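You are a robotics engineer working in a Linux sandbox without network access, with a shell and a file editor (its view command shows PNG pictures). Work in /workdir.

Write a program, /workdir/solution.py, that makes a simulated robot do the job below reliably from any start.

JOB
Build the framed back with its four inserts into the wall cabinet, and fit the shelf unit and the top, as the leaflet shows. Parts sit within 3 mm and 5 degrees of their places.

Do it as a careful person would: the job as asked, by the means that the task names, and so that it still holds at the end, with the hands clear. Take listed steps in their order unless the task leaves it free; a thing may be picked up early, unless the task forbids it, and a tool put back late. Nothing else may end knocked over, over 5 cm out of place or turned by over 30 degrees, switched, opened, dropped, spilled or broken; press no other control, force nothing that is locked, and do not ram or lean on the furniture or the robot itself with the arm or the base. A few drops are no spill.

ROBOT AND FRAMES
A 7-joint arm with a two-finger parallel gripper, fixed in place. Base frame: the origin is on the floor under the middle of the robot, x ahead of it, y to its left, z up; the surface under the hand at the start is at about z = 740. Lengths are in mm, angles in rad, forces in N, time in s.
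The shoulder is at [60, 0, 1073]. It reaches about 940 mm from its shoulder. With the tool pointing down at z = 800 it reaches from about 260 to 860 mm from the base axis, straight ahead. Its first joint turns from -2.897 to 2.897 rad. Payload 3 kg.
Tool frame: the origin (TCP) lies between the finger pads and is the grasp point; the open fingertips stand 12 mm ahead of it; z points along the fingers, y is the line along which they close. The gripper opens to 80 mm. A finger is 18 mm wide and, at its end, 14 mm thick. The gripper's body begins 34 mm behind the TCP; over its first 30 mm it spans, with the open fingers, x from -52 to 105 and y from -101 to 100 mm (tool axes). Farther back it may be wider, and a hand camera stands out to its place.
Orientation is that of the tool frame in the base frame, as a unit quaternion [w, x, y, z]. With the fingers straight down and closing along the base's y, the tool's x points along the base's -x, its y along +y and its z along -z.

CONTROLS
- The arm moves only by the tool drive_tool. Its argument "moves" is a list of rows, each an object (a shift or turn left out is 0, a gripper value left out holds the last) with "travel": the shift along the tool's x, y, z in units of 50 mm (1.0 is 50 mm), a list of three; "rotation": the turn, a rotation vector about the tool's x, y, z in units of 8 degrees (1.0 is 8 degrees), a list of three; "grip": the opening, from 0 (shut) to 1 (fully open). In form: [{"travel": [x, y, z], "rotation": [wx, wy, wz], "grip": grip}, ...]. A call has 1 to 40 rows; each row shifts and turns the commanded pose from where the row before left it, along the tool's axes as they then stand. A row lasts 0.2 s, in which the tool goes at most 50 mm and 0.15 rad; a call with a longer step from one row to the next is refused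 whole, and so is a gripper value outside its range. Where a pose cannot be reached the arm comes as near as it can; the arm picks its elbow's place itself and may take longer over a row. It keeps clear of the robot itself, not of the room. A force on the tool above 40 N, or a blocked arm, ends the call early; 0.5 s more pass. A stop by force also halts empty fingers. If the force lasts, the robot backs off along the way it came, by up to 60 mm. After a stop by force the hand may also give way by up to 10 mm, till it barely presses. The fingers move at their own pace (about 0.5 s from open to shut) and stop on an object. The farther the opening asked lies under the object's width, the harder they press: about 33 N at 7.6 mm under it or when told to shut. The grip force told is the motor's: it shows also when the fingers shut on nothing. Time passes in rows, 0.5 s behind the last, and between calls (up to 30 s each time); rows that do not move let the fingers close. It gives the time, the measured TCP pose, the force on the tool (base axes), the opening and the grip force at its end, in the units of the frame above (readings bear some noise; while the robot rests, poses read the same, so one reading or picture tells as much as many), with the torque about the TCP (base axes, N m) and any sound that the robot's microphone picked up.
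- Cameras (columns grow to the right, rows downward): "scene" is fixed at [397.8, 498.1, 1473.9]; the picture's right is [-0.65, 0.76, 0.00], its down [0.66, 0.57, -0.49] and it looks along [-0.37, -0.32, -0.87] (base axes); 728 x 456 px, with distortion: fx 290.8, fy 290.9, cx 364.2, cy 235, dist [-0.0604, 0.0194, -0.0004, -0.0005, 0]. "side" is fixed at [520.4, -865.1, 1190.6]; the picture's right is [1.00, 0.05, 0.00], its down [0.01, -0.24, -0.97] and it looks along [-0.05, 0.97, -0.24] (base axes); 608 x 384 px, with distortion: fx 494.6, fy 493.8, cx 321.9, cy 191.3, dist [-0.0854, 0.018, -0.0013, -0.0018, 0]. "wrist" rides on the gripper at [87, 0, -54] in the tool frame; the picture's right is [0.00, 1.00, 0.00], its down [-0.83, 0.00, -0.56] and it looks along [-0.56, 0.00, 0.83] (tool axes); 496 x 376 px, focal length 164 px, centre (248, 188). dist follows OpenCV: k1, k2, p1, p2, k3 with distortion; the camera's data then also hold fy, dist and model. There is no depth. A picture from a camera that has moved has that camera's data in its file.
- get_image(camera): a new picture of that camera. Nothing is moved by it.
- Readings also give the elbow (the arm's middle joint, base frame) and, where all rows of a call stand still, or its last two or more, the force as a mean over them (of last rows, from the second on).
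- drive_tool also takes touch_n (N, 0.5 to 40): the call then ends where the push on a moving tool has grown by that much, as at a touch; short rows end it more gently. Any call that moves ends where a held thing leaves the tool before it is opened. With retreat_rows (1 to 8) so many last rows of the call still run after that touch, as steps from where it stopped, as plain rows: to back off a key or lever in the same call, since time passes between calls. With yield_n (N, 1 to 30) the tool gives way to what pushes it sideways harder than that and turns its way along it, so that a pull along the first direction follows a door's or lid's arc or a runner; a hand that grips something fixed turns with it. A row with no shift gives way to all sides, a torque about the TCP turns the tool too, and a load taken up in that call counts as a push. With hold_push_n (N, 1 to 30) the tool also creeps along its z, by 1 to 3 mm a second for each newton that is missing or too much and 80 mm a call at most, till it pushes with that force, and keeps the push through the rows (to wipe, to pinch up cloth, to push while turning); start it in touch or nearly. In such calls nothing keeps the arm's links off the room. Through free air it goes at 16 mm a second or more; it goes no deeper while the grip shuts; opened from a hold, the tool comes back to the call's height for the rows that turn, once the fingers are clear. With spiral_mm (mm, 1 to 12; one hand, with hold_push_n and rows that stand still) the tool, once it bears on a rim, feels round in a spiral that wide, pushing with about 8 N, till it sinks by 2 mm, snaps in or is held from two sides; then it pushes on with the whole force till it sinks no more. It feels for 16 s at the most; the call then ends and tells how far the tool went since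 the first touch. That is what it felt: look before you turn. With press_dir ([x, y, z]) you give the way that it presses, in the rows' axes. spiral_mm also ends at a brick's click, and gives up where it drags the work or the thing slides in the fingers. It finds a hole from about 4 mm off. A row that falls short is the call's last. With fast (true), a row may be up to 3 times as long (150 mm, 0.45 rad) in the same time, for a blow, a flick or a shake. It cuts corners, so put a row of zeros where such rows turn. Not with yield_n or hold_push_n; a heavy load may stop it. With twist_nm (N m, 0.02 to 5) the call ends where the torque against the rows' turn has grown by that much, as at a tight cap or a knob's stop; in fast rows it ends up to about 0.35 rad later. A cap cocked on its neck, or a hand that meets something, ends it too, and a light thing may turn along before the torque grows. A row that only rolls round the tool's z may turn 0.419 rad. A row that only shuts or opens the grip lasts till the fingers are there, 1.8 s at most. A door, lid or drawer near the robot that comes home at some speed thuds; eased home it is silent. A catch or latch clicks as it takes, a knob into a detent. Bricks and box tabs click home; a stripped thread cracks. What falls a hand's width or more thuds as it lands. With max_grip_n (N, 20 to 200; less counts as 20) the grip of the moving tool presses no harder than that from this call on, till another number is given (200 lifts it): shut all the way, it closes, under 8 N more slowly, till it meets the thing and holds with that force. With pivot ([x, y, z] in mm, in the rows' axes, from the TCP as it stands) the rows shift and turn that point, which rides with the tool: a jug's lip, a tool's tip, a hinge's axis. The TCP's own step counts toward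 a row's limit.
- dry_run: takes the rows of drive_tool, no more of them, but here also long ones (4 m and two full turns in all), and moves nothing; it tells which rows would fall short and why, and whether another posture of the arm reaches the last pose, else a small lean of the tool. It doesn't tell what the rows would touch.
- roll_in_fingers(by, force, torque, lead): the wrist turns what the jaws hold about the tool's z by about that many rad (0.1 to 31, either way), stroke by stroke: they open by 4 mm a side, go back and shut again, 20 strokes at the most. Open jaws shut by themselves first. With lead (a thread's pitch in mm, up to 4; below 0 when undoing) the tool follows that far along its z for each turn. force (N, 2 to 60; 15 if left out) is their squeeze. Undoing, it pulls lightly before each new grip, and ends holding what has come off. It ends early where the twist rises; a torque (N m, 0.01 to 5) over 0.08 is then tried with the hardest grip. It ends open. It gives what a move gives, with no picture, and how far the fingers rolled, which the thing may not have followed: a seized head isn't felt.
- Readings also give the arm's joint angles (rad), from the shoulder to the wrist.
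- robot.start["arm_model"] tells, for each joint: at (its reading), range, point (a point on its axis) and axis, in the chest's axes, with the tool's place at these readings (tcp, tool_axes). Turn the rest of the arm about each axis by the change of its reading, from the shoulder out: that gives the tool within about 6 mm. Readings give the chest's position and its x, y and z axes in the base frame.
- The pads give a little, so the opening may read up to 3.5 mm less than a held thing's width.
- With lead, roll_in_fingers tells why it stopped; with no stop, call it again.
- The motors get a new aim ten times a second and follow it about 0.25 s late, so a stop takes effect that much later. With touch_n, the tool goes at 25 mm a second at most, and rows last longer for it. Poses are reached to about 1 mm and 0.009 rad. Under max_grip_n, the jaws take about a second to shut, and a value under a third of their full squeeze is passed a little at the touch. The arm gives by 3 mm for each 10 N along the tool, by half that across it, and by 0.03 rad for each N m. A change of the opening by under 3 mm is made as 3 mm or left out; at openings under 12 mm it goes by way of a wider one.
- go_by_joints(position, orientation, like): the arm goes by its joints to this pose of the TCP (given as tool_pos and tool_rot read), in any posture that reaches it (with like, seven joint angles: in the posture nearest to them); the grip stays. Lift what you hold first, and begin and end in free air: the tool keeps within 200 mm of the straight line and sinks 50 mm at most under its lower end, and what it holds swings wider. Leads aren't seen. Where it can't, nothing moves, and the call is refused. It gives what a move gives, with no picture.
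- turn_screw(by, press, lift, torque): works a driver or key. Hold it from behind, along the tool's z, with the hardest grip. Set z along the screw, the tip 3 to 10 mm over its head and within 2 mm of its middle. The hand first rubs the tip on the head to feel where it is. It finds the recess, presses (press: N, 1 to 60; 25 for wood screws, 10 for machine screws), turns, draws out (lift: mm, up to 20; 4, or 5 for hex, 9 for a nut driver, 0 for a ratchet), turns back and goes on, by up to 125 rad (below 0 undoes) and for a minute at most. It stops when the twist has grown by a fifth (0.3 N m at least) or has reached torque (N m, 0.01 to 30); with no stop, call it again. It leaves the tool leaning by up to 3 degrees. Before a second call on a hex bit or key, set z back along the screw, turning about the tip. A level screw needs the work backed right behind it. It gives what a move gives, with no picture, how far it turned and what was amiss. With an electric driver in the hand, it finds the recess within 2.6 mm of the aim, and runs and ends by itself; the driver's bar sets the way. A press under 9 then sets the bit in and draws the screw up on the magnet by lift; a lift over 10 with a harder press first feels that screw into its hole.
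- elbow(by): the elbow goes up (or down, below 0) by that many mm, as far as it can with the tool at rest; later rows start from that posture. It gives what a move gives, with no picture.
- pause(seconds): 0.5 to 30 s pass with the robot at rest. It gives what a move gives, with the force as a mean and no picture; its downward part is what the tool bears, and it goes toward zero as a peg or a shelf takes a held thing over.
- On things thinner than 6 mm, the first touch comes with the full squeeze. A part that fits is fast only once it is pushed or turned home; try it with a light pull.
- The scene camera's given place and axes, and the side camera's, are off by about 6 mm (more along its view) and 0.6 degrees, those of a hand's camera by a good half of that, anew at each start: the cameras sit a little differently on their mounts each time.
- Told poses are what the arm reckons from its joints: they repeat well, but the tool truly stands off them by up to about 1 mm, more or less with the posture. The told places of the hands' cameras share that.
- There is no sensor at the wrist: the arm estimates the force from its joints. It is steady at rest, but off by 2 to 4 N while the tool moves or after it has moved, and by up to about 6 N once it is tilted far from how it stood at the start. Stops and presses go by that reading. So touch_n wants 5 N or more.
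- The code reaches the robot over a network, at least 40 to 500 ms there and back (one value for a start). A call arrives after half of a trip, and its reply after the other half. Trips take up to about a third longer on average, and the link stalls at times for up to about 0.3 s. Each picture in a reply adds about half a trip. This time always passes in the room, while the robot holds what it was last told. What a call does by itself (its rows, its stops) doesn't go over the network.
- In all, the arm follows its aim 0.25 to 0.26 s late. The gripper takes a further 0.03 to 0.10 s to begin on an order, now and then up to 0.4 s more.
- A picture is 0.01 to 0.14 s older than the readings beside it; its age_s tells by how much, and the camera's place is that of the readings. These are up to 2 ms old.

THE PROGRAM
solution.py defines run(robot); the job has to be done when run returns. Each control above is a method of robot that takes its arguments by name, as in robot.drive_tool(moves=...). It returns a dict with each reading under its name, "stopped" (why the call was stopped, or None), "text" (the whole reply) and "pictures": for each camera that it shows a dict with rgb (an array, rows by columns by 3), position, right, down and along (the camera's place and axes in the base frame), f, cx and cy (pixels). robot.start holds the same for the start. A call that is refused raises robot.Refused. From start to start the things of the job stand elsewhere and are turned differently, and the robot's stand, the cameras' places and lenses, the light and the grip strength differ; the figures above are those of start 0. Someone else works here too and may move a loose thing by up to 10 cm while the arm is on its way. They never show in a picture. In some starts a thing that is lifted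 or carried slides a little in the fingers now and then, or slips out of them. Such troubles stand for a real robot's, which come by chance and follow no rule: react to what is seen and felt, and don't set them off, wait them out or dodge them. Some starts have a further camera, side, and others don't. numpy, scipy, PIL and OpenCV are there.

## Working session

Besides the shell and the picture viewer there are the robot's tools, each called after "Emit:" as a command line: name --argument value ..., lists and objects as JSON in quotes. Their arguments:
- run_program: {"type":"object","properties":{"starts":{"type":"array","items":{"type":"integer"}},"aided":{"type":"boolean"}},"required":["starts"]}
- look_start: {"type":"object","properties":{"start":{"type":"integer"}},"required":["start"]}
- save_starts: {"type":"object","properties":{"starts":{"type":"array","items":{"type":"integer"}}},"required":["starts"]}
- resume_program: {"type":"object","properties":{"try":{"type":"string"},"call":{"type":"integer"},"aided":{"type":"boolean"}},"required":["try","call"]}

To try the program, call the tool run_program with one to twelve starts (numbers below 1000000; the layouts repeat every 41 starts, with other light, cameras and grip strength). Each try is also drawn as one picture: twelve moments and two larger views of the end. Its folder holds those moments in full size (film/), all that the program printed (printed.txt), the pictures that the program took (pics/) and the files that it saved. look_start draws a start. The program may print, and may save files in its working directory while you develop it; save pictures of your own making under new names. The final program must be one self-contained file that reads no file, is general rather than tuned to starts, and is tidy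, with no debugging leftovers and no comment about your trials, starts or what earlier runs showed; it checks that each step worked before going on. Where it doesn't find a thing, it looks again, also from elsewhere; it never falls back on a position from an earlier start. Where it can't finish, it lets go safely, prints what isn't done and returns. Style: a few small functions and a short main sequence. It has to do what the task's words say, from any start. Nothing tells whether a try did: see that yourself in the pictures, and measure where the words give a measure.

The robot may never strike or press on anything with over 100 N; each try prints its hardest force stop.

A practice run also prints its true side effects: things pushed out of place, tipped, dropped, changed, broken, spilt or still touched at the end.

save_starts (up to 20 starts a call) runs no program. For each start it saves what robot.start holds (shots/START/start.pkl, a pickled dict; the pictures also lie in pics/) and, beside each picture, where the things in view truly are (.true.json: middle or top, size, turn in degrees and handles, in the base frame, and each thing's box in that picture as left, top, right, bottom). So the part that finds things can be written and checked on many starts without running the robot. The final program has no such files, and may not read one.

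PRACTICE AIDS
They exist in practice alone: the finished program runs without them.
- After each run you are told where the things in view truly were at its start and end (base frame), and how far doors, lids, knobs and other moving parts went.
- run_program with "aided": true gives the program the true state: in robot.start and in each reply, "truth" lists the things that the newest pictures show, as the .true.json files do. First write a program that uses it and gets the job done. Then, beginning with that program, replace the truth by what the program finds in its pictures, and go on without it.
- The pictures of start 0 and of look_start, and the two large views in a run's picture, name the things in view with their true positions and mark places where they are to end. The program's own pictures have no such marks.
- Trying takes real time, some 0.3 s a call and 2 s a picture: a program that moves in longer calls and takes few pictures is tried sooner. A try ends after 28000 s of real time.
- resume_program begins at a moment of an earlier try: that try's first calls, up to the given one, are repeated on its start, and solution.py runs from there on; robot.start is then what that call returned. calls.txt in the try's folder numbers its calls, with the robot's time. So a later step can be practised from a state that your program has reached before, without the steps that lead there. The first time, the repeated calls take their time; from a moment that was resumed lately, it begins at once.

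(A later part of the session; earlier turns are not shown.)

View /workdir/tmp/a.png

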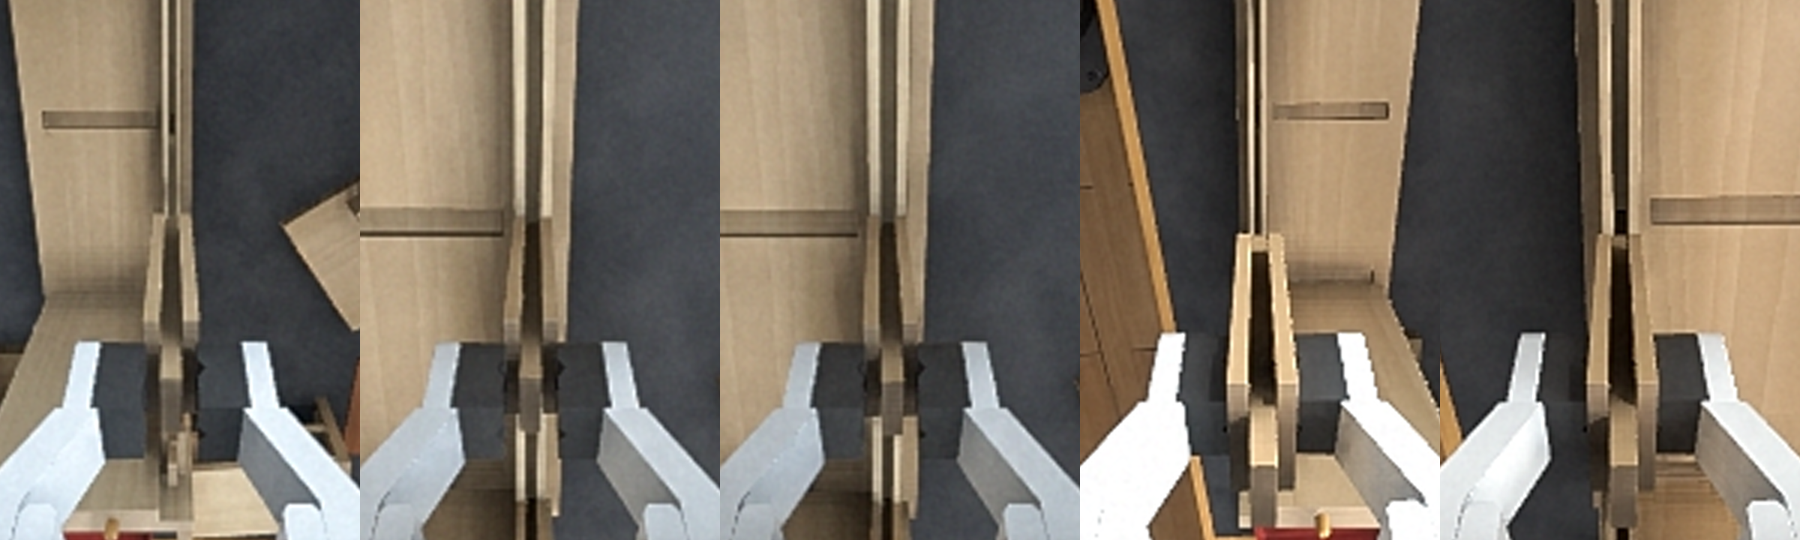

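```bash
cd /workdir && wc -l src/*.py && cat src/a_geometry.py src/b_vision.py
```

```text
  127 src/a_geometry.py
  205 src/b_vision.py
  145 src/c_arm.py
  118 src/d_survey.py
   94 src/e_planning.py
  157 src/f_handling.py
  846 total
"""Assemble the wall cabinet: framed back with four inserts, shelf unit and top.

Every part is found and measured in the wrist camera's pictures by fitting the edges of a box model.
Lengths are in mm, angles in degrees (joints in rad).
"""
import functools
import itertools

import cv2
import numpy as np
from numpy.linalg import inv, norm
from scipy.optimize import least_squares
from scipy.spatial import cKDTree
from scipy.spatial.transform import Rotation

BENCH = 740.0


class Trouble(Exception):
    """A step did not work."""


# ---------------------------------------------------------------- geometry

def pose(x=0, y=0, z=0, rx=0, ry=0, rz=0):
    """Transform from a shift and a rotation vector."""
    T = np.eye(4)
    T[:3, :3] = cv2.Rodrigues(np.radians([float(rx), ry, rz]))[0]
    T[:3, 3] = x, y, z
    return T


def offset(A, B):
    """Shift and rotation vector that lead from A to B, in A's axes."""
    T = inv(A) @ B
    return np.r_[T[:3, 3], Rotation.from_matrix(T[:3, :3]).as_rotvec(degrees=True)]


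def apply(T, points):
    return np.asarray(points) @ T[:3, :3].T + T[:3, 3]


def distance(points, boxes):
    """Distance of each point from the nearest box, negative inside."""
    out = np.maximum(boxes[:, :, 0] - points[..., None, :], points[..., None, :] - boxes[:, :, 1])
    return (norm(np.maximum(out, 0), axis=-1) + np.minimum(out.max(-1), 0)).min(-1)


def carve(box, hole):
    """The boxes that remain of a box when a hole is cut out."""
    if (np.minimum(box[:, 1], hole[:, 1]) <= np.maximum(box[:, 0], hole[:, 0])).any():
        return [box]
    pieces, rest = [], box.copy()
    for axis, end in itertools.product((2, 1, 0), (0, 1)):
        if rest[axis, 0] < hole[axis, end] < rest[axis, 1]:
            pieces.append(rest.copy())
            pieces[-1][axis, 1 - end] = rest[axis, end] = hole[axis, end]
    return pieces


class Shape:
    """Boxes (x0, x1, y0, y1, z0, z1) less holes, with sample points on the outer edges; round pins have none."""

    def __init__(self, add, cut=(), pins=(), step=2.0):
        self.hull = self.boxes = np.sort(np.reshape(add, (-1, 3, 2)).astype(float))
        for hole in np.sort(np.reshape(cut, (-1, 3, 2))):
            self.boxes = np.array([piece for box in self.boxes for piece in carve(box, hole)])
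        self.low, self.high = self.hull[:, :, 0].min(0), self.hull[:, :, 1].max(0)
        self.middle, self.radius = (self.low + self.high) / 2, norm(self.high - self.low) / 2
        found = []
        for axis in range(3):
            ticks = [np.unique(self.boxes[:, k]) for k in range(3)]
            ticks[axis] = np.concatenate([np.linspace(a, b, 2 * int(np.ceil((b - a) / step)) + 1)[1::2]
                                          for a, b in zip(ticks[axis], ticks[axis][1:])])
            order = np.roll(range(3), 2 - axis)
            lines = np.stack(np.meshgrid(*ticks, indexing="ij"), -1).transpose(*order, 3).reshape(-1, len(ticks[axis]), 3)
            quadrants = np.insert([[1, 1], [1, -1], [-1, 1], [-1, -1]], axis, 0, axis=1)
            for line in lines:
                solid = distance(line[:, None] + 0.01 * quadrants, self.boxes) < 0
                on = solid.sum(1) == 1
                found.append(np.c_[line, -(solid @ quadrants), [[axis, len(found)]] * len(line)][on])
        found = np.concatenate(found)
        self.points, self.outward = found[:, :3], found[:, 3:6]
        self.axis, self.edge = found[:, 6:].astype(int).T
        self.boxes = np.r_[self.boxes, np.sort(np.reshape(pins, (-1, 3, 2)))]


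def mirrored(*boxes):
    return [b for x0, x1, *rest in boxes for b in ((x0, x1, *rest), (-x1, -x0, *rest))]


CARCASS = Shape([(-160, 160, -60, 60, 0, 14)] + mirrored((140, 154, -52.6, 54, 14, 205)),
                [(-146.6, 146.6, -52.6, -39.4, 7, 205), (-5.8, 5.8, -34.7, 47, 10, 14), (128.2, 140, -34.7, 47, 10, 14)],
                mirrored((144, 150, -21, -15, 205, 213), (144, 150, 29, 35, 205, 213)))
BOTTOM_RAIL = Shape([(-146, 146, -6, 6, 0, 30)], [(-140.6, 140.6, -2.6, 2.6, 24, 30)])
TOP_RAIL = Shape([(-146, 146, -6, 6, 0, 30)], [(-140.6, 140.6, -2.6, 2.6, 0, 6)])
MID_RAIL = Shape([(-117.5, 117.5, -6, 6, 0, 28), (-123.5, 123.5, -2, 2, 6, 22)],
                 [(-117.5, 117.5, -2.6, 2.6, 0, 6), (-117.5, 117.5, -2.6, 2.6, 22, 28)])
STILE = Shape([(-14, 14, -6, 6, 11, 155), (-6, 8, -2, 2, 0, 166)], [(-14, -7, -2.6, 2.6, 11, 155)])
MUNTIN = Shape([(-13, 13, -6, 6, 11, 69), (-7, 7, -2, 2, 0, 80)], mirrored((7, 13, -2.6, 2.6, 11, 69)))
INSERT = Shape([(-57.5, 57.5, -2, 2, 0, 69)])
SHELF = Shape([(-72, -62, -40, 40, 0, 96), (62, 72, -40, 40, 0, 72), (-62, 62, -40, 40, 66, 72), (-62, 62, -40, 40, 33, 39)])
TOP = Shape([(-160, 160, -60, 60, 0, 12), (-110, 110, -52, -40, 12, 38)])
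POST_RACK = Shape([(-21.5, 21.5, -96.5, 96.5, 0, 16)])
INSERT_RACK = Shape([(-66.5, 66.5, -86, 86, 0, 15)])
LEAFLET = Shape([(-211, 211, 0, 3, 0, 300)], step=15)


@functools.cache
def hand(opening):
    """The gripper with its camera, in the tool frame."""
    h = opening / 2
    fingers = [(-w, w, side * h, side * (h + t), z0, z1) for side in (1, -1)
               for w, t, z0, z1 in ((9, 15, -6, 12), (10.5, 21, -20, -6), (10.5, 27, -34, -20))]
    return Shape(fingers + [(-22, 22, -102, 102, -50, -34), (-32, 32, -102, 102, -100, -50), (-53, -25, -25, 25, -98, -45),
                            (70, 112, -16, 16, -82, -42), (30, 80, -6, 6, -105, -60)], step=6)


class Thing:
    def __init__(self, name, shape, place=None):
        self.name, self.shape, self.pose, self.seat = name, shape, place, None

    @property
    def middle(self):
        return apply(self.pose, self.shape.middle)


# ---------------------------------------------------------------- vision

MOUNT = pose(86.6, 0, -54) @ pose(ry=-34.21) @ pose(rz=90)
FREE_ROWS = 298                     # the gripper's body hides the rows below
RESTING = (3, 3, 0.7, 0.15, 0.15, 1.5)


class View:
    """A wrist picture, with the tool's pose and the camera's mount on it."""

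    def __init__(self, picture, position, opening, mount):
        self.image = picture["rgb"].astype("f4")
        self.f, self.centre = picture["f"], np.array([picture["cx"], picture["cy"]]) - 0.5
        axes = Rotation.from_matrix(np.transpose([picture[k] for k in ("right", "down", "along")])).as_matrix()
        self.tool = pose(*position)
        self.tool[:3, :3] = axes @ MOUNT[:3, :3].T
        self.mount = mount
        self.free = np.zeros(self.image.shape[:2], "u1")
        self.free[5:FREE_ROWS, 5:-5] = 1
        for finger in hand(round(opening)).hull[:6] + (-1.5, 1.5):
            corners = self.pixels(apply(inv(mount), list(itertools.product(*finger))))
            cv2.fillConvexPoly(self.free, cv2.convexHull(corners.astype("i4")), 0)

    @property
    def camera(self):
        return self.tool @ self.mount

    def pixels(self, points):
        return (self.centre + self.f * points[..., :2] / np.maximum(points[..., 2:], 1)).astype("f4")

    def frames(self, points):
        """Whether points, given in the camera's frame, fall within the picture and clear of the fingers."""
        u = self.pixels(points).clip(0, np.array(self.free.shape[::-1]) - 1).astype(int)
        return (points[..., 2] > 15) & (self.free[u[..., 1], u[..., 0]] > 0)

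    def brightness(self, grid):
        """Log brightness at a grid of points, and a weight that tells how well each is seen."""
        points = apply(inv(self.camera), grid)
        level = cv2.remap(np.log(self.image[..., :2].mean(2) + 25), self.pixels(points), None, cv2.INTER_LINEAR)
        return level, self.frames(points) * 300 / (norm(points, axis=2) + 100)

    def unhidden(self, points, things):
        """Whether no thing stands between the camera and each point."""
        free = np.ones(len(points), bool)
        for thing in things:
            back = inv(thing.pose)
            eye = apply(back, self.camera[:3, 3])
            times = (thing.shape.boxes - eye[:, None]) / (apply(back, points[free]) - eye + 1e-9)[:, None, :, None]
            enter, leave = times.min(3).max(2), times.max(3).min(2)
            free[free] = ~((enter < leave) & (enter < 1) & (leave > 0)).any(1)
        return free


class Edges:
    """The samples of a thing's edges that a view shows, and how they move in it as the thing moves in a frame."""

    def __init__(self, view, thing, scene, frame):
        shape, to_camera = thing.shape, inv(view.camera) @ thing.pose
        points = apply(to_camera, shape.points)
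        stride = 1 + int(np.median(norm(points, axis=1)) / 170)
        i = np.flatnonzero(view.frames(points))[::stride]
        screens = [thing] + [t for t in scene if t is not thing]
        i = i[view.unhidden(apply(thing.pose, shape.points[i] + 0.03 * shape.outward[i]), screens)]
        self.view, self.edge, self.pixels, points = view, shape.edge[i], view.pixels(points[i]), points[i]
        along = view.pixels(points + to_camera[:3, :3].T[shape.axis[i]]) - self.pixels
        length = norm(along, axis=1) + 1e-9
        self.normal = along[:, ::-1] * (1, -1) / length[:, None]
        self.worth = np.minimum(length * stride / 1.5, 1)
        a, b = cKDTree(self.pixels).query_pairs(3, output_type="ndarray").T
        crowded = abs(((self.pixels[a] - self.pixels[b]) * self.normal[a]).sum(1)) > 0.25
        self.worth[np.r_[a[crowded], b[crowded]]] *= 0.15
        depth, to_frame = points[:, 2:], inv(frame) @ view.camera
        slope = view.f / depth * np.c_[self.normal, -(self.normal * points[:, :2] / depth).sum(1)]
        outward = shape.outward[i] @ thing.pose[:3, :3].T
        self.darker = np.sign((slope @ view.camera[:2, :3].T * outward[:, :2]).sum(1)) * (abs(outward[:, 2]) > 0.5)
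        slope = slope @ to_frame[:3, :3].T
        self.jacobian = np.c_[slope, np.radians(np.cross(apply(to_frame, points), slope))]

    def steps(self, reach):
        """Size and contrast of the picture's steps along each normal, every half pixel up to reach + 0.5.

        A level face is brighter than what lies beside it, so a step the other way counts for less.
        """
        across, profile = np.arange(-reach - 1, reach + 1.1, 0.5)[:, None] * self.normal[:, None], 0
        for side in (-1.2, 0, 1.2):
            at = ((self.pixels + side * self.normal[:, ::-1] * (1, -1))[:, None] + across).astype("f4")
            profile = profile + cv2.remap(self.view.image, at[..., 0], at[..., 1], cv2.INTER_CUBIC) / 3
        change = profile[:, 2:] - profile[:, :-2]
        size = norm(change, axis=2)
        wrong_way = change.sum(2) * self.darker[:, None] > 0
        return size, size / (norm(profile[:, 1:-1], axis=2) + 50) * np.where(wrong_way, 0.35, 1)

    def errors(self, tolerance=0.4, reach=2):
        """How far along each normal the nearest clear step lies, its weight, and how far it confirms the sample."""
        size, contrast = self.steps(reach)
        at = np.arange(-reach, reach + 0.1, 0.5)
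        contrast = contrast[:, 1:-1] * (size[:, 1:-1] >= size[:, :-2]) * (size[:, 1:-1] > size[:, 2:])
        row, k = np.arange(len(size)), (contrast * np.exp(-2 * (at / reach) ** 2)).argmax(1)
        before, peak, after = size[row, k], size[row, k + 1], size[row, k + 2]
        error = at[k] + (0.25 * (before - after) / np.minimum(before - 2 * peak + after, -1e-6)).clip(-0.5, 0.5)
        distinct = (contrast[row, k] / 0.08 - 0.25).clip(0, 1)
        variance = 0.25 ** 2 + 0.1 ** 2 * np.bincount(self.edge, self.worth * distinct)[self.edge]
        weight = self.worth * distinct ** 2 / variance / (1 + (error / tolerance) ** 2) ** 2
        return error, weight, self.worth * distinct / (1 + (error / 0.7) ** 4)


def vote(sets, sigma):
    """The shift, of about sigma at most, that lays the most edge samples on steps in the pictures."""
    jacobian, worth = np.concatenate([e.jacobian for e in sets]), np.concatenate([e.worth for e in sets])
    reach = int(min(24, 2.5 * norm(jacobian * sigma, axis=1).max())) + 1
    table = np.concatenate([e.steps(reach)[1] for e in sets])
    table = worth[:, None] * table / (table + 0.15)
    table[:, (0, -1)] = 0
    rows, dice = np.arange(len(table))[::1 + len(table) // 500], np.random.default_rng(0)
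    best = np.zeros((1, 6))
    for spread, count in ((1, 3000), (0.3, 30), (0.1, 30), (0.04, 20)):
        tries = np.r_[best, np.repeat(best, count, 0) + spread * dice.normal(size=(len(best) * count, 6))]
        cells = (2 * (tries * sigma) @ jacobian[rows].T + 2 * reach + 1.5).astype(int).clip(0, table.shape[1] - 1)
        merit = table[rows, cells].sum(1) * (1 - 0.004 * np.square(tries).sum(1))
        best = tries[np.argsort(-merit)[:30]]
    return best[0] * sigma


def fit(thing, views, scene, sigma=RESTING, frame=None):
    """Move a thing's model onto its edges in the views; sigma tells how far off it may be along the frame's axes.

    Returns the share of its visible edges that the pictures confirm.
    """
    start, shift, score, prior = thing.pose, np.zeros(6), 0, np.diag(1 / np.square(sigma))
    frame = pose(*thing.middle) if frame is None else frame
    for turn in range(5):
        sets = [e for e in (Edges(view, thing, scene, frame) for view in views) if len(e.edge)]
        if not sets:
            return 0
        if turn == 0:
            shift = vote(sets, np.array(sigma))
        else:
            jacobian = np.concatenate([e.jacobian for e in sets])
            error, weight, confirmed = np.hstack([e.errors(1.6 / turn) for e in sets])
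            shift += np.linalg.solve(prior + jacobian.T * weight @ jacobian, jacobian.T @ (weight * error) - prior @ shift)
            score = confirmed.sum() / (3 + sum(e.worth.sum() for e in sets))
        thing.pose = frame @ pose(*shift) @ inv(frame) @ start
    return score


def brightness_slopes(views, corner, size, cell, height):
    """Which way it grows brighter on a level plane: as the views agree, and by the darkest that any of them shows."""
    def slope(level, scale):
        level = cv2.GaussianBlur(level, (0, 0), 0.7)
        both = np.array([cv2.Sobel(level, -1, 1, 0), cv2.Sobel(level, -1, 0, 1)])
        return both / (norm(both, axis=0) + scale)

    x, y = np.meshgrid(np.arange(size) * cell, np.arange(size) * cell)
    grid = np.dstack([x + corner[0], y + corner[1], np.full(x.shape, height)])
    total, count, darkest = 0, 0.3, np.float32(6)
    for view in views:
        level, weight = view.brightness(grid)
        total, count = total + weight * slope(level, 0.3), count + weight
        darkest = np.where(weight > 0, np.minimum(darkest, level), darkest)
    return (total / count + slope(darkest, 1) * (count > 0.9)) / 2


def outline(shape, rest):
    """Points on the rims of the faces that look up as the shape lies, and their directions into these faces."""
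    faces = shape.outward[:, :, None] * rest[:3, :3].T
    upper = faces[np.arange(len(faces)), faces[:, :, 2].argmax(1)]
    sideways = faces.sum(1) - upper
    beside = shape.points + 0.1 * sideways @ rest[:3, :3]
    above = shape.points[:, None] + np.outer(np.arange(2, 80, 4), rest[2, :3])
    keep = np.flatnonzero((upper[:, 2] > 0.4) & (distance(beside, shape.hull) > 0.05)
                          & (distance(above, shape.hull).min(1) > 0))
    edges = [keep[shape.edge[keep] == edge] for edge in np.unique(shape.edge[keep])]
    keep = np.concatenate([e[np.linspace(0, len(e) - 1, int(1.5 * len(e) ** 0.5) + 1).astype(int)] for e in edges])
    return apply(rest, shape.points[keep]), -sideways[keep, :2] / norm(sideways[keep, :2], axis=1, keepdims=True)


def candidates(shape, rest, views, centre, radius, count=4):
    """Likely poses of a shape that lies as in rest, but shifted and turned: where its outline fits the views."""
    rest = pose(*-apply(rest, shape.middle)[:2]) @ rest
    points, inward = outline(shape, rest)
    cell = 5.0 if shape.radius > 220 else 3.0
    margin, size = int(shape.radius / cell) + 2, int(2 * radius / cell) + 1
    corner = np.asarray(centre[:2]) - radius
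    heights, level = np.unique(points[:, 2].round(), return_inverse=True)
    slopes = [brightness_slopes(views, corner - margin * cell, size + 2 * margin, cell, h) for h in heights]
    best, best_yaw = np.zeros((2, size, size), "i2")
    for yaw in range(0, 360, 2):
        turn = pose(rz=yaw)[:2, :2].T
        spots = (points[:, :2] @ turn / cell).round().astype(int) + margin
        maps, total = {}, np.zeros_like(best)
        for (x, y), k, way in zip(spots, level, inward @ turn):
            key = (k, *way.round(2))
            if key not in maps:
                maps[key] = (100 * np.tensordot(way, slopes[k], 1)).astype("i2")
            total += maps[key][y:y + size, x:x + size]
        best_yaw[total > best] = yaw
        best = np.maximum(best, total)
    for _ in range(count):
        _, peak, _, (x, y) = cv2.minMaxLoc(best)
        place = pose(*corner + cell * np.array([x, y]), rz=best_yaw[y, x])
        footprint = cv2.convexHull(((apply(place, points)[:, :2] - corner) / cell).round().astype("i4"))
        cv2.polylines(cv2.fillConvexPoly(best, footprint, 0), [footprint], True, 0, 3)
        yield peak / 100 / len(points), place @ rest
```

```bash
cd /workdir && cat src/c_arm.py src/d_survey.py
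```

```text
# ---------------------------------------------------------------- arm

DOWN = pose(ry=180)                 # fingers down, camera looking along +x
SHOULDER = np.array([60.0, 0.0, 1073.0])
LINKS = [pose(rx=twist) @ pose(x=a, z=d) for a, d, twist in
         ((0, 0, 0), (0, 0, -90), (0, 316, 90), (82.5, 0, 90), (-82.5, 384, -90), (0, 0, 90), (88, 0, 90))]
FLANGE = pose(z=207, rz=135)
JOINT_SIGN = np.array([1, 1, 1, -1, 1, -1, 1])
JOINT_ZERO = np.array([0, 0, 0, 0, 0, np.pi, np.pi / 4])
JOINT_LOW = np.array([-2.85, -1.71, -2.85, 0.12, -2.85, -0.56, -3.63])
JOINT_HIGH = np.array([2.85, 1.71, 2.85, 3.02, 2.85, 3.11, 2.06])
ARM_BALLS = {3: [(0, 0, 0, 75), (-82, 95, 0, 62)],
             4: [(0, 0, -260, 62), (0, 0, -220, 62), (0, 50, -180, 52), (0, 75, -140, 42), (0, 85, -100, 42),
                 (0, 85, -55, 45), (0, 70, 0, 62), (0, 0, 0, 55)],
             5: [(45, 0, 0, 55), (88, 35, 0, 48), (88, -15, 0, 48)],
             6: [(0, 0, 70, 46), (0, 0, 95, 46), (35, 35, 82, 35), (52, 52, 85, 28)]}


def link_poses(joints):
    """The frames of the seven links and, last, of the tool."""
    frames, T = [], pose(*SHOULDER)
    for link, angle in zip(LINKS, joints * JOINT_SIGN + JOINT_ZERO):
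        c, s = np.cos(angle), np.sin(angle)
        T = T @ link @ np.array([[c, -s, 0, 0], [s, c, 0, 0], [0, 0, 1, 0], [0, 0, 0, 1]])
        frames.append(T)
    return np.array(frames + [T @ FLANGE])


def solve(tool, joints):
    """The joint angles nearest to the given ones that put the tool there, or None."""
    for _ in range(25):
        frames = link_poses(joints)
        at = frames[-1]
        error = np.r_[(tool - at)[:3, 3] / 300, cv2.Rodrigues(tool[:3, :3] @ at[:3, :3].T)[0].ravel()]
        if abs(error).max() < 2e-4:
            return joints
        axes = frames[:7, :3, 2] * JOINT_SIGN[:, None]
        J = np.c_[np.cross(axes, at[:3, 3] - frames[:7, :3, 3]) / 300, axes].T
        step = J.T @ np.linalg.solve(J @ J.T + 1e-4 * np.eye(6), error)
        joints = np.clip(joints + step * min(1, 0.5 / abs(step).max()), JOINT_LOW, JOINT_HIGH)
    return None


def bearing(point):
    return np.degrees(np.arctan2(point[1] - SHOULDER[1], point[0] - SHOULDER[0]))


def postures(tool, swivels=(0, 0.6, -0.6, 1.2, -1.2)):
    """Joint angles for a tool pose: with the elbow up, then with it more and more to the side."""
    wrist = apply(tool, (0, 0, -207))
    span = norm(wrist - SHOULDER)
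    for swivel in swivels if span < 810 else ():
        lean = (span - 480) / 350
        seed = np.array([np.radians(bearing(wrist)) - swivel * (0.8 - 0.4 * lean), lean + 0.2 * abs(swivel), swivel,
                         2.4 - 1.4 * lean, 0, 1, 0])
        seed[6] = (np.radians(offset(link_poses(seed)[-1], tool)[5]) + 3.93) % (2 * np.pi) - 3.93
        joints = solve(tool, np.clip(seed, JOINT_LOW, JOINT_HIGH))
        if joints is not None:
            yield joints


def between(start, end, step, turn):
    """Poses along the straight way from start to end, at most step and turn apart."""
    way = offset(start, end)
    count = int(max(norm(way[:3]) / step, norm(way[3:]) / turn)) + 1
    return [start @ pose(*way * k / count) for k in range(1, count + 1)]


def gap(a, b, limit=40):
    """Distance between two things, as far as it is under the limit."""
    least = limit
    for one, other in ((a, b), (b, a)):
        points = apply(inv(other.pose) @ one.pose, one.shape.points)
        near = ((points > other.shape.low - least) & (points < other.shape.high + least)).all(1)
        least = distance(points[near], other.shape.boxes).min(initial=least)
    return least


def clearance(joints, opening, scene, load=None):
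    """How near the arm, the hand and its load come to the bench or a thing."""
    frames = link_poses(joints)
    centres = np.concatenate([apply(frames[k], np.array(balls)[:, :3]) for k, balls in ARM_BALLS.items()])
    radii = np.concatenate(list(ARM_BALLS.values()))[:, 3]
    moving = [Thing("hand", hand(round(opening)), frames[-1])]
    if load:
        moving.append(Thing("load", load.shape, frames[-1] @ load.pose))
    least = min(40, *(apply(m.pose, m.shape.points)[:, 2].min() - BENCH for m in moving))
    for thing in scene:
        least = min(least, (distance(apply(inv(thing.pose), centres), thing.shape.hull) - radii).min())
        for mover in moving:
            if norm(mover.middle - thing.middle) < mover.shape.radius + thing.shape.radius + least:
                least = gap(mover, thing, least)
    return least


class Arm:
    """The robot's controls in terms of poses."""

    def __init__(self, robot):
        self.robot, self.mount, self.load, self.lag = robot, MOUNT.copy(), None, np.zeros(3)
        self.read(robot.start)
        self.aim = self.tool

    def read(self, reply):
        self.joints, self.opening = np.array(reply["joint angles"]), reply["gripper_width"]
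        self.force = np.array(reply["wrist_force"])
        self.tool = pose(*reply["tool_pos"])
        self.tool[:3, :3] = Rotation.from_quat(reply["tool_rot"], scalar_first=True).as_matrix()
        return reply["stopped"]

    def look(self):
        self.read(self.robot.pause(seconds=0.5))
        picture = self.robot.get_image(camera="wrist")["pictures"]["wrist"]
        view = View(picture, self.tool[:3, 3], self.opening, self.mount)
        self.tool = view.tool
        return view

    def grip(self, opening):
        self.read(self.robot.drive_tool(moves=[{"grip": opening / 80}]))

    def slide(self, *targets, step=40, **options):
        """Go straight from target to target; returns why the arm stopped early, if it did."""
        way = [self.aim]
        for target in targets:
            way += between(way[-1], target, step, 6)
        rows = [{"travel": list(d[:3] / 50), "rotation": list(d[3:] / 8)} for d in map(offset, way, way[1:])]
        for first in range(0, len(rows), 40):
            stopped = self.read(self.robot.drive_tool(moves=rows[first:first + 40], **options))
            if stopped:
                line = np.concatenate([np.linspace(a, b, 40) for a, b in zip(way, way[1:])])
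                nearest = line[norm((line - self.tool)[:, :3, 3], axis=1).argmin()]
                self.aim = way[0] @ pose(*offset(way[0], nearest)) if "row's line" in stopped else self.tool
                return stopped
        self.aim = way[-1]
        return None

    def swing(self, joints):
        tool = link_poses(joints)[-1]
        turn = Rotation.from_matrix(tool[:3, :3]).as_quat(scalar_first=True)
        stopped = self.read(self.robot.go_by_joints(position=list(tool[:3, 3]), orientation=list(turn), like=list(joints)))
        self.aim = self.tool if stopped else tool
        if stopped:
            raise Trouble(f"the arm was stopped: {stopped}")


# ---------------------------------------------------------------- survey

def viewpoint(azimuth, radius, height, heading=0, pitch=0, roll=0):
    """Tool pose in polar coordinates about the shoulder; with heading 0 the camera looks outward."""
    return (pose(*SHOULDER[:2], BENCH + height, rz=np.clip(azimuth, -95, 95)) @ pose(x=radius, rz=heading)
            @ pose(ry=pitch) @ pose(rx=roll) @ DOWN)


def look_from(arm, tools):
    views = []
    for tool in tools:
        for joints in itertools.islice(postures(tool), 1):
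            arm.swing(joints)
            views.append(arm.look())
    return views


def calibrate(arm, carcass, views):
    """Find how the camera sits on the hand, such that all views agree on where the carcass stands."""
    for sigma in ((5, 5, 4, 0.4, 0.4, 0.6), (1.5, 1.5, 1.5, 0.2, 0.2, 0.2), (0.5, 0.5, 0.5, 0.1, 0.1, 0.1)):
        seen = []
        for view in views:
            twin = Thing("twin", CARCASS, carcass.pose)
            if fit(twin, [view], [], sigma) > 0.45:
                edges = Edges(view, twin, [], twin.pose)
                seen.append((view.tool, inv(view.camera) @ twin.pose, edges.jacobian, *edges.errors()[:2]))
        if len(seen) < 4:
            raise Trouble("the carcass is not seen well enough")

        def disagreement(x):
            mount, place = MOUNT @ pose(*x[:6]), carcass.pose @ pose(*x[6:])
            misses = [np.sqrt(weight) * (jacobian @ offset(tool @ mount @ relative, place) - error)
                      for tool, relative, jacobian, error, weight in seen]
            return np.r_[*misses, x[:6] / (4, 4, 4, 0.4, 0.4, 0.4), (place[2, 3] - BENCH) / 2]

        x = least_squares(disagreement, np.zeros(12), loss="soft_l1", f_scale=0.4).x
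        arm.mount[:], carcass.pose = MOUNT @ pose(*x[:6]), carcass.pose @ pose(*x[6:])


def grooved(thing, views, scene):
    """Whether a rail's upper face is darker along its middle than along its rims."""
    x, y = np.meshgrid(np.arange(-100, 101, 4), (-4.3, 0, 4.3))
    grid = apply(thing.pose, np.dstack([x, y, np.full(x.shape, thing.shape.high[2])]))
    total = 0
    for view in views:
        level, weight = view.brightness(grid)
        total += (weight.min(0) * view.unhidden(grid[1], scene)) ** 4 @ (level[0] / 2 + level[2] / 2 - level[1] - 0.045)
    return total > 0


def locate(thing, rest, views, scene, centre, radius, sigma=RESTING):
    """Search the views for a thing that lies as in rest and add it to the scene; returns whether it was found."""
    others, best = [t for t in scene if t is not thing], (0.8, None)
    for likeness, place in candidates(thing.shape, rest, views, centre, radius, 7):
        middle = pose(*apply(place, thing.shape.middle))
        for turn in (0,) if thing.shape in SYMMETRIC else (0, 180):
            twin = Thing(thing.name, thing.shape, middle @ pose(rz=turn) @ inv(middle) @ place)
            if likeness + 0.9 > best[0] and all(gap(twin, other, 0) > -2 for other in others):
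                merit = likeness + fit(twin, views, others, sigma)
                if thing.shape in RAILS and grooved(twin, views, others) == (thing.shape is TOP_RAIL):
                    merit -= 0.5
                print("   ", thing.name, turn, round(likeness, 2), round(merit, 2))
                best = max(best, (merit, twin.pose), key=lambda b: b[0])
    if best[1] is not None:
        thing.pose = best[1]
        scene[:] = others + [thing]
    return best[1] is not None


def filled(rack, contents):
    """A rack with its contents, as one shape."""
    return Shape([*rack.hull, *(apply(place, box.T).T.round(2) for shape, place in contents for box in shape.hull)])


RAILS = BOTTOM_RAIL, MID_RAIL, TOP_RAIL
SYMMETRIC = *RAILS, MUNTIN, INSERT, INSERT_RACK
CONTENTS = {POST_RACK: [(MUNTIN, pose(0, -81, 5)), (MUNTIN, pose(0, -27, 5)), (STILE, pose(0, 27, 5, rz=180)), (STILE, pose(0, 81, 5))],
            INSERT_RACK: [(INSERT, pose(0, y, 3)) for y in (-75, -25, 25, 75)]}
NAMES = {LEAFLET: "leaflet", TOP: "top", SHELF: "shelf unit", INSERT_RACK: "insert rack", POST_RACK: "post rack",
         BOTTOM_RAIL: "bottom rail", TOP_RAIL: "top rail", MID_RAIL: "middle rail", STILE: "stile", MUNTIN: "muntin",
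         INSERT: "insert"}


def find_things(views, scene):
    """Add the things that the views show and the scene lacks; returns the names of those that are still missing."""
    centre = apply(pose(*scene[0].middle, rz=bearing(scene[0].middle)), (150, 0, 0))
    missing = []
    for shape in (LEAFLET, TOP, SHELF, INSERT_RACK, POST_RACK, *RAILS):
        if any(t.shape is shape for t in scene):
            continue
        contents = CONTENTS.get(shape, ())
        thing = Thing(NAMES[shape], filled(shape, contents) if contents else shape)
        rest, sigma = (pose(z=BENCH + 3, rx=-30), (6, 6, 3, 1, 0.2, 2)) if shape is LEAFLET else (pose(z=BENCH), RESTING)
        if locate(thing, rest, views, scene, centre, 560, sigma):
            thing.shape = shape
            scene += [Thing(NAMES[part], part, thing.pose @ place) for part, place in contents]
        else:
            missing.append(thing.name)
    return missing


def survey(arm):
    """Find the carcass, calibrate the camera on it and find all other things; the carcass leads the list."""
    azimuth, scene, carcass = bearing(arm.tool[:3, 3]), [], Thing("carcass", CARCASS)
    arm.slide(pose(z=max(0, BENCH + 390 - arm.tool[2, 3])) @ arm.aim)
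    views = look_from(arm, [viewpoint(azimuth + a, 420, 390, -a / 2) for a in (-36, 0, 36)])
    if not locate(carcass, pose(z=BENCH), views, scene, viewpoint(azimuth, 480, 0)[:2, 3], 550):
        raise Trouble("the carcass is not found")
    azimuth, radius = bearing(carcass.middle), norm((carcass.middle - SHOULDER)[:2])
    views += look_from(arm, [viewpoint(azimuth, radius, 320, heading) for heading in (-90, 0, 90, 180)])
    views += look_from(arm, [viewpoint(azimuth + a, min(radius + 200, 640), 400, 180, 20, 0.7 * a) for a in (22, -22)])
    calibrate(arm, carcass, views)
    missing = find_things(views, scene)
    if missing:
        raise Trouble("not found: " + ", ".join(missing))
    return scene
```

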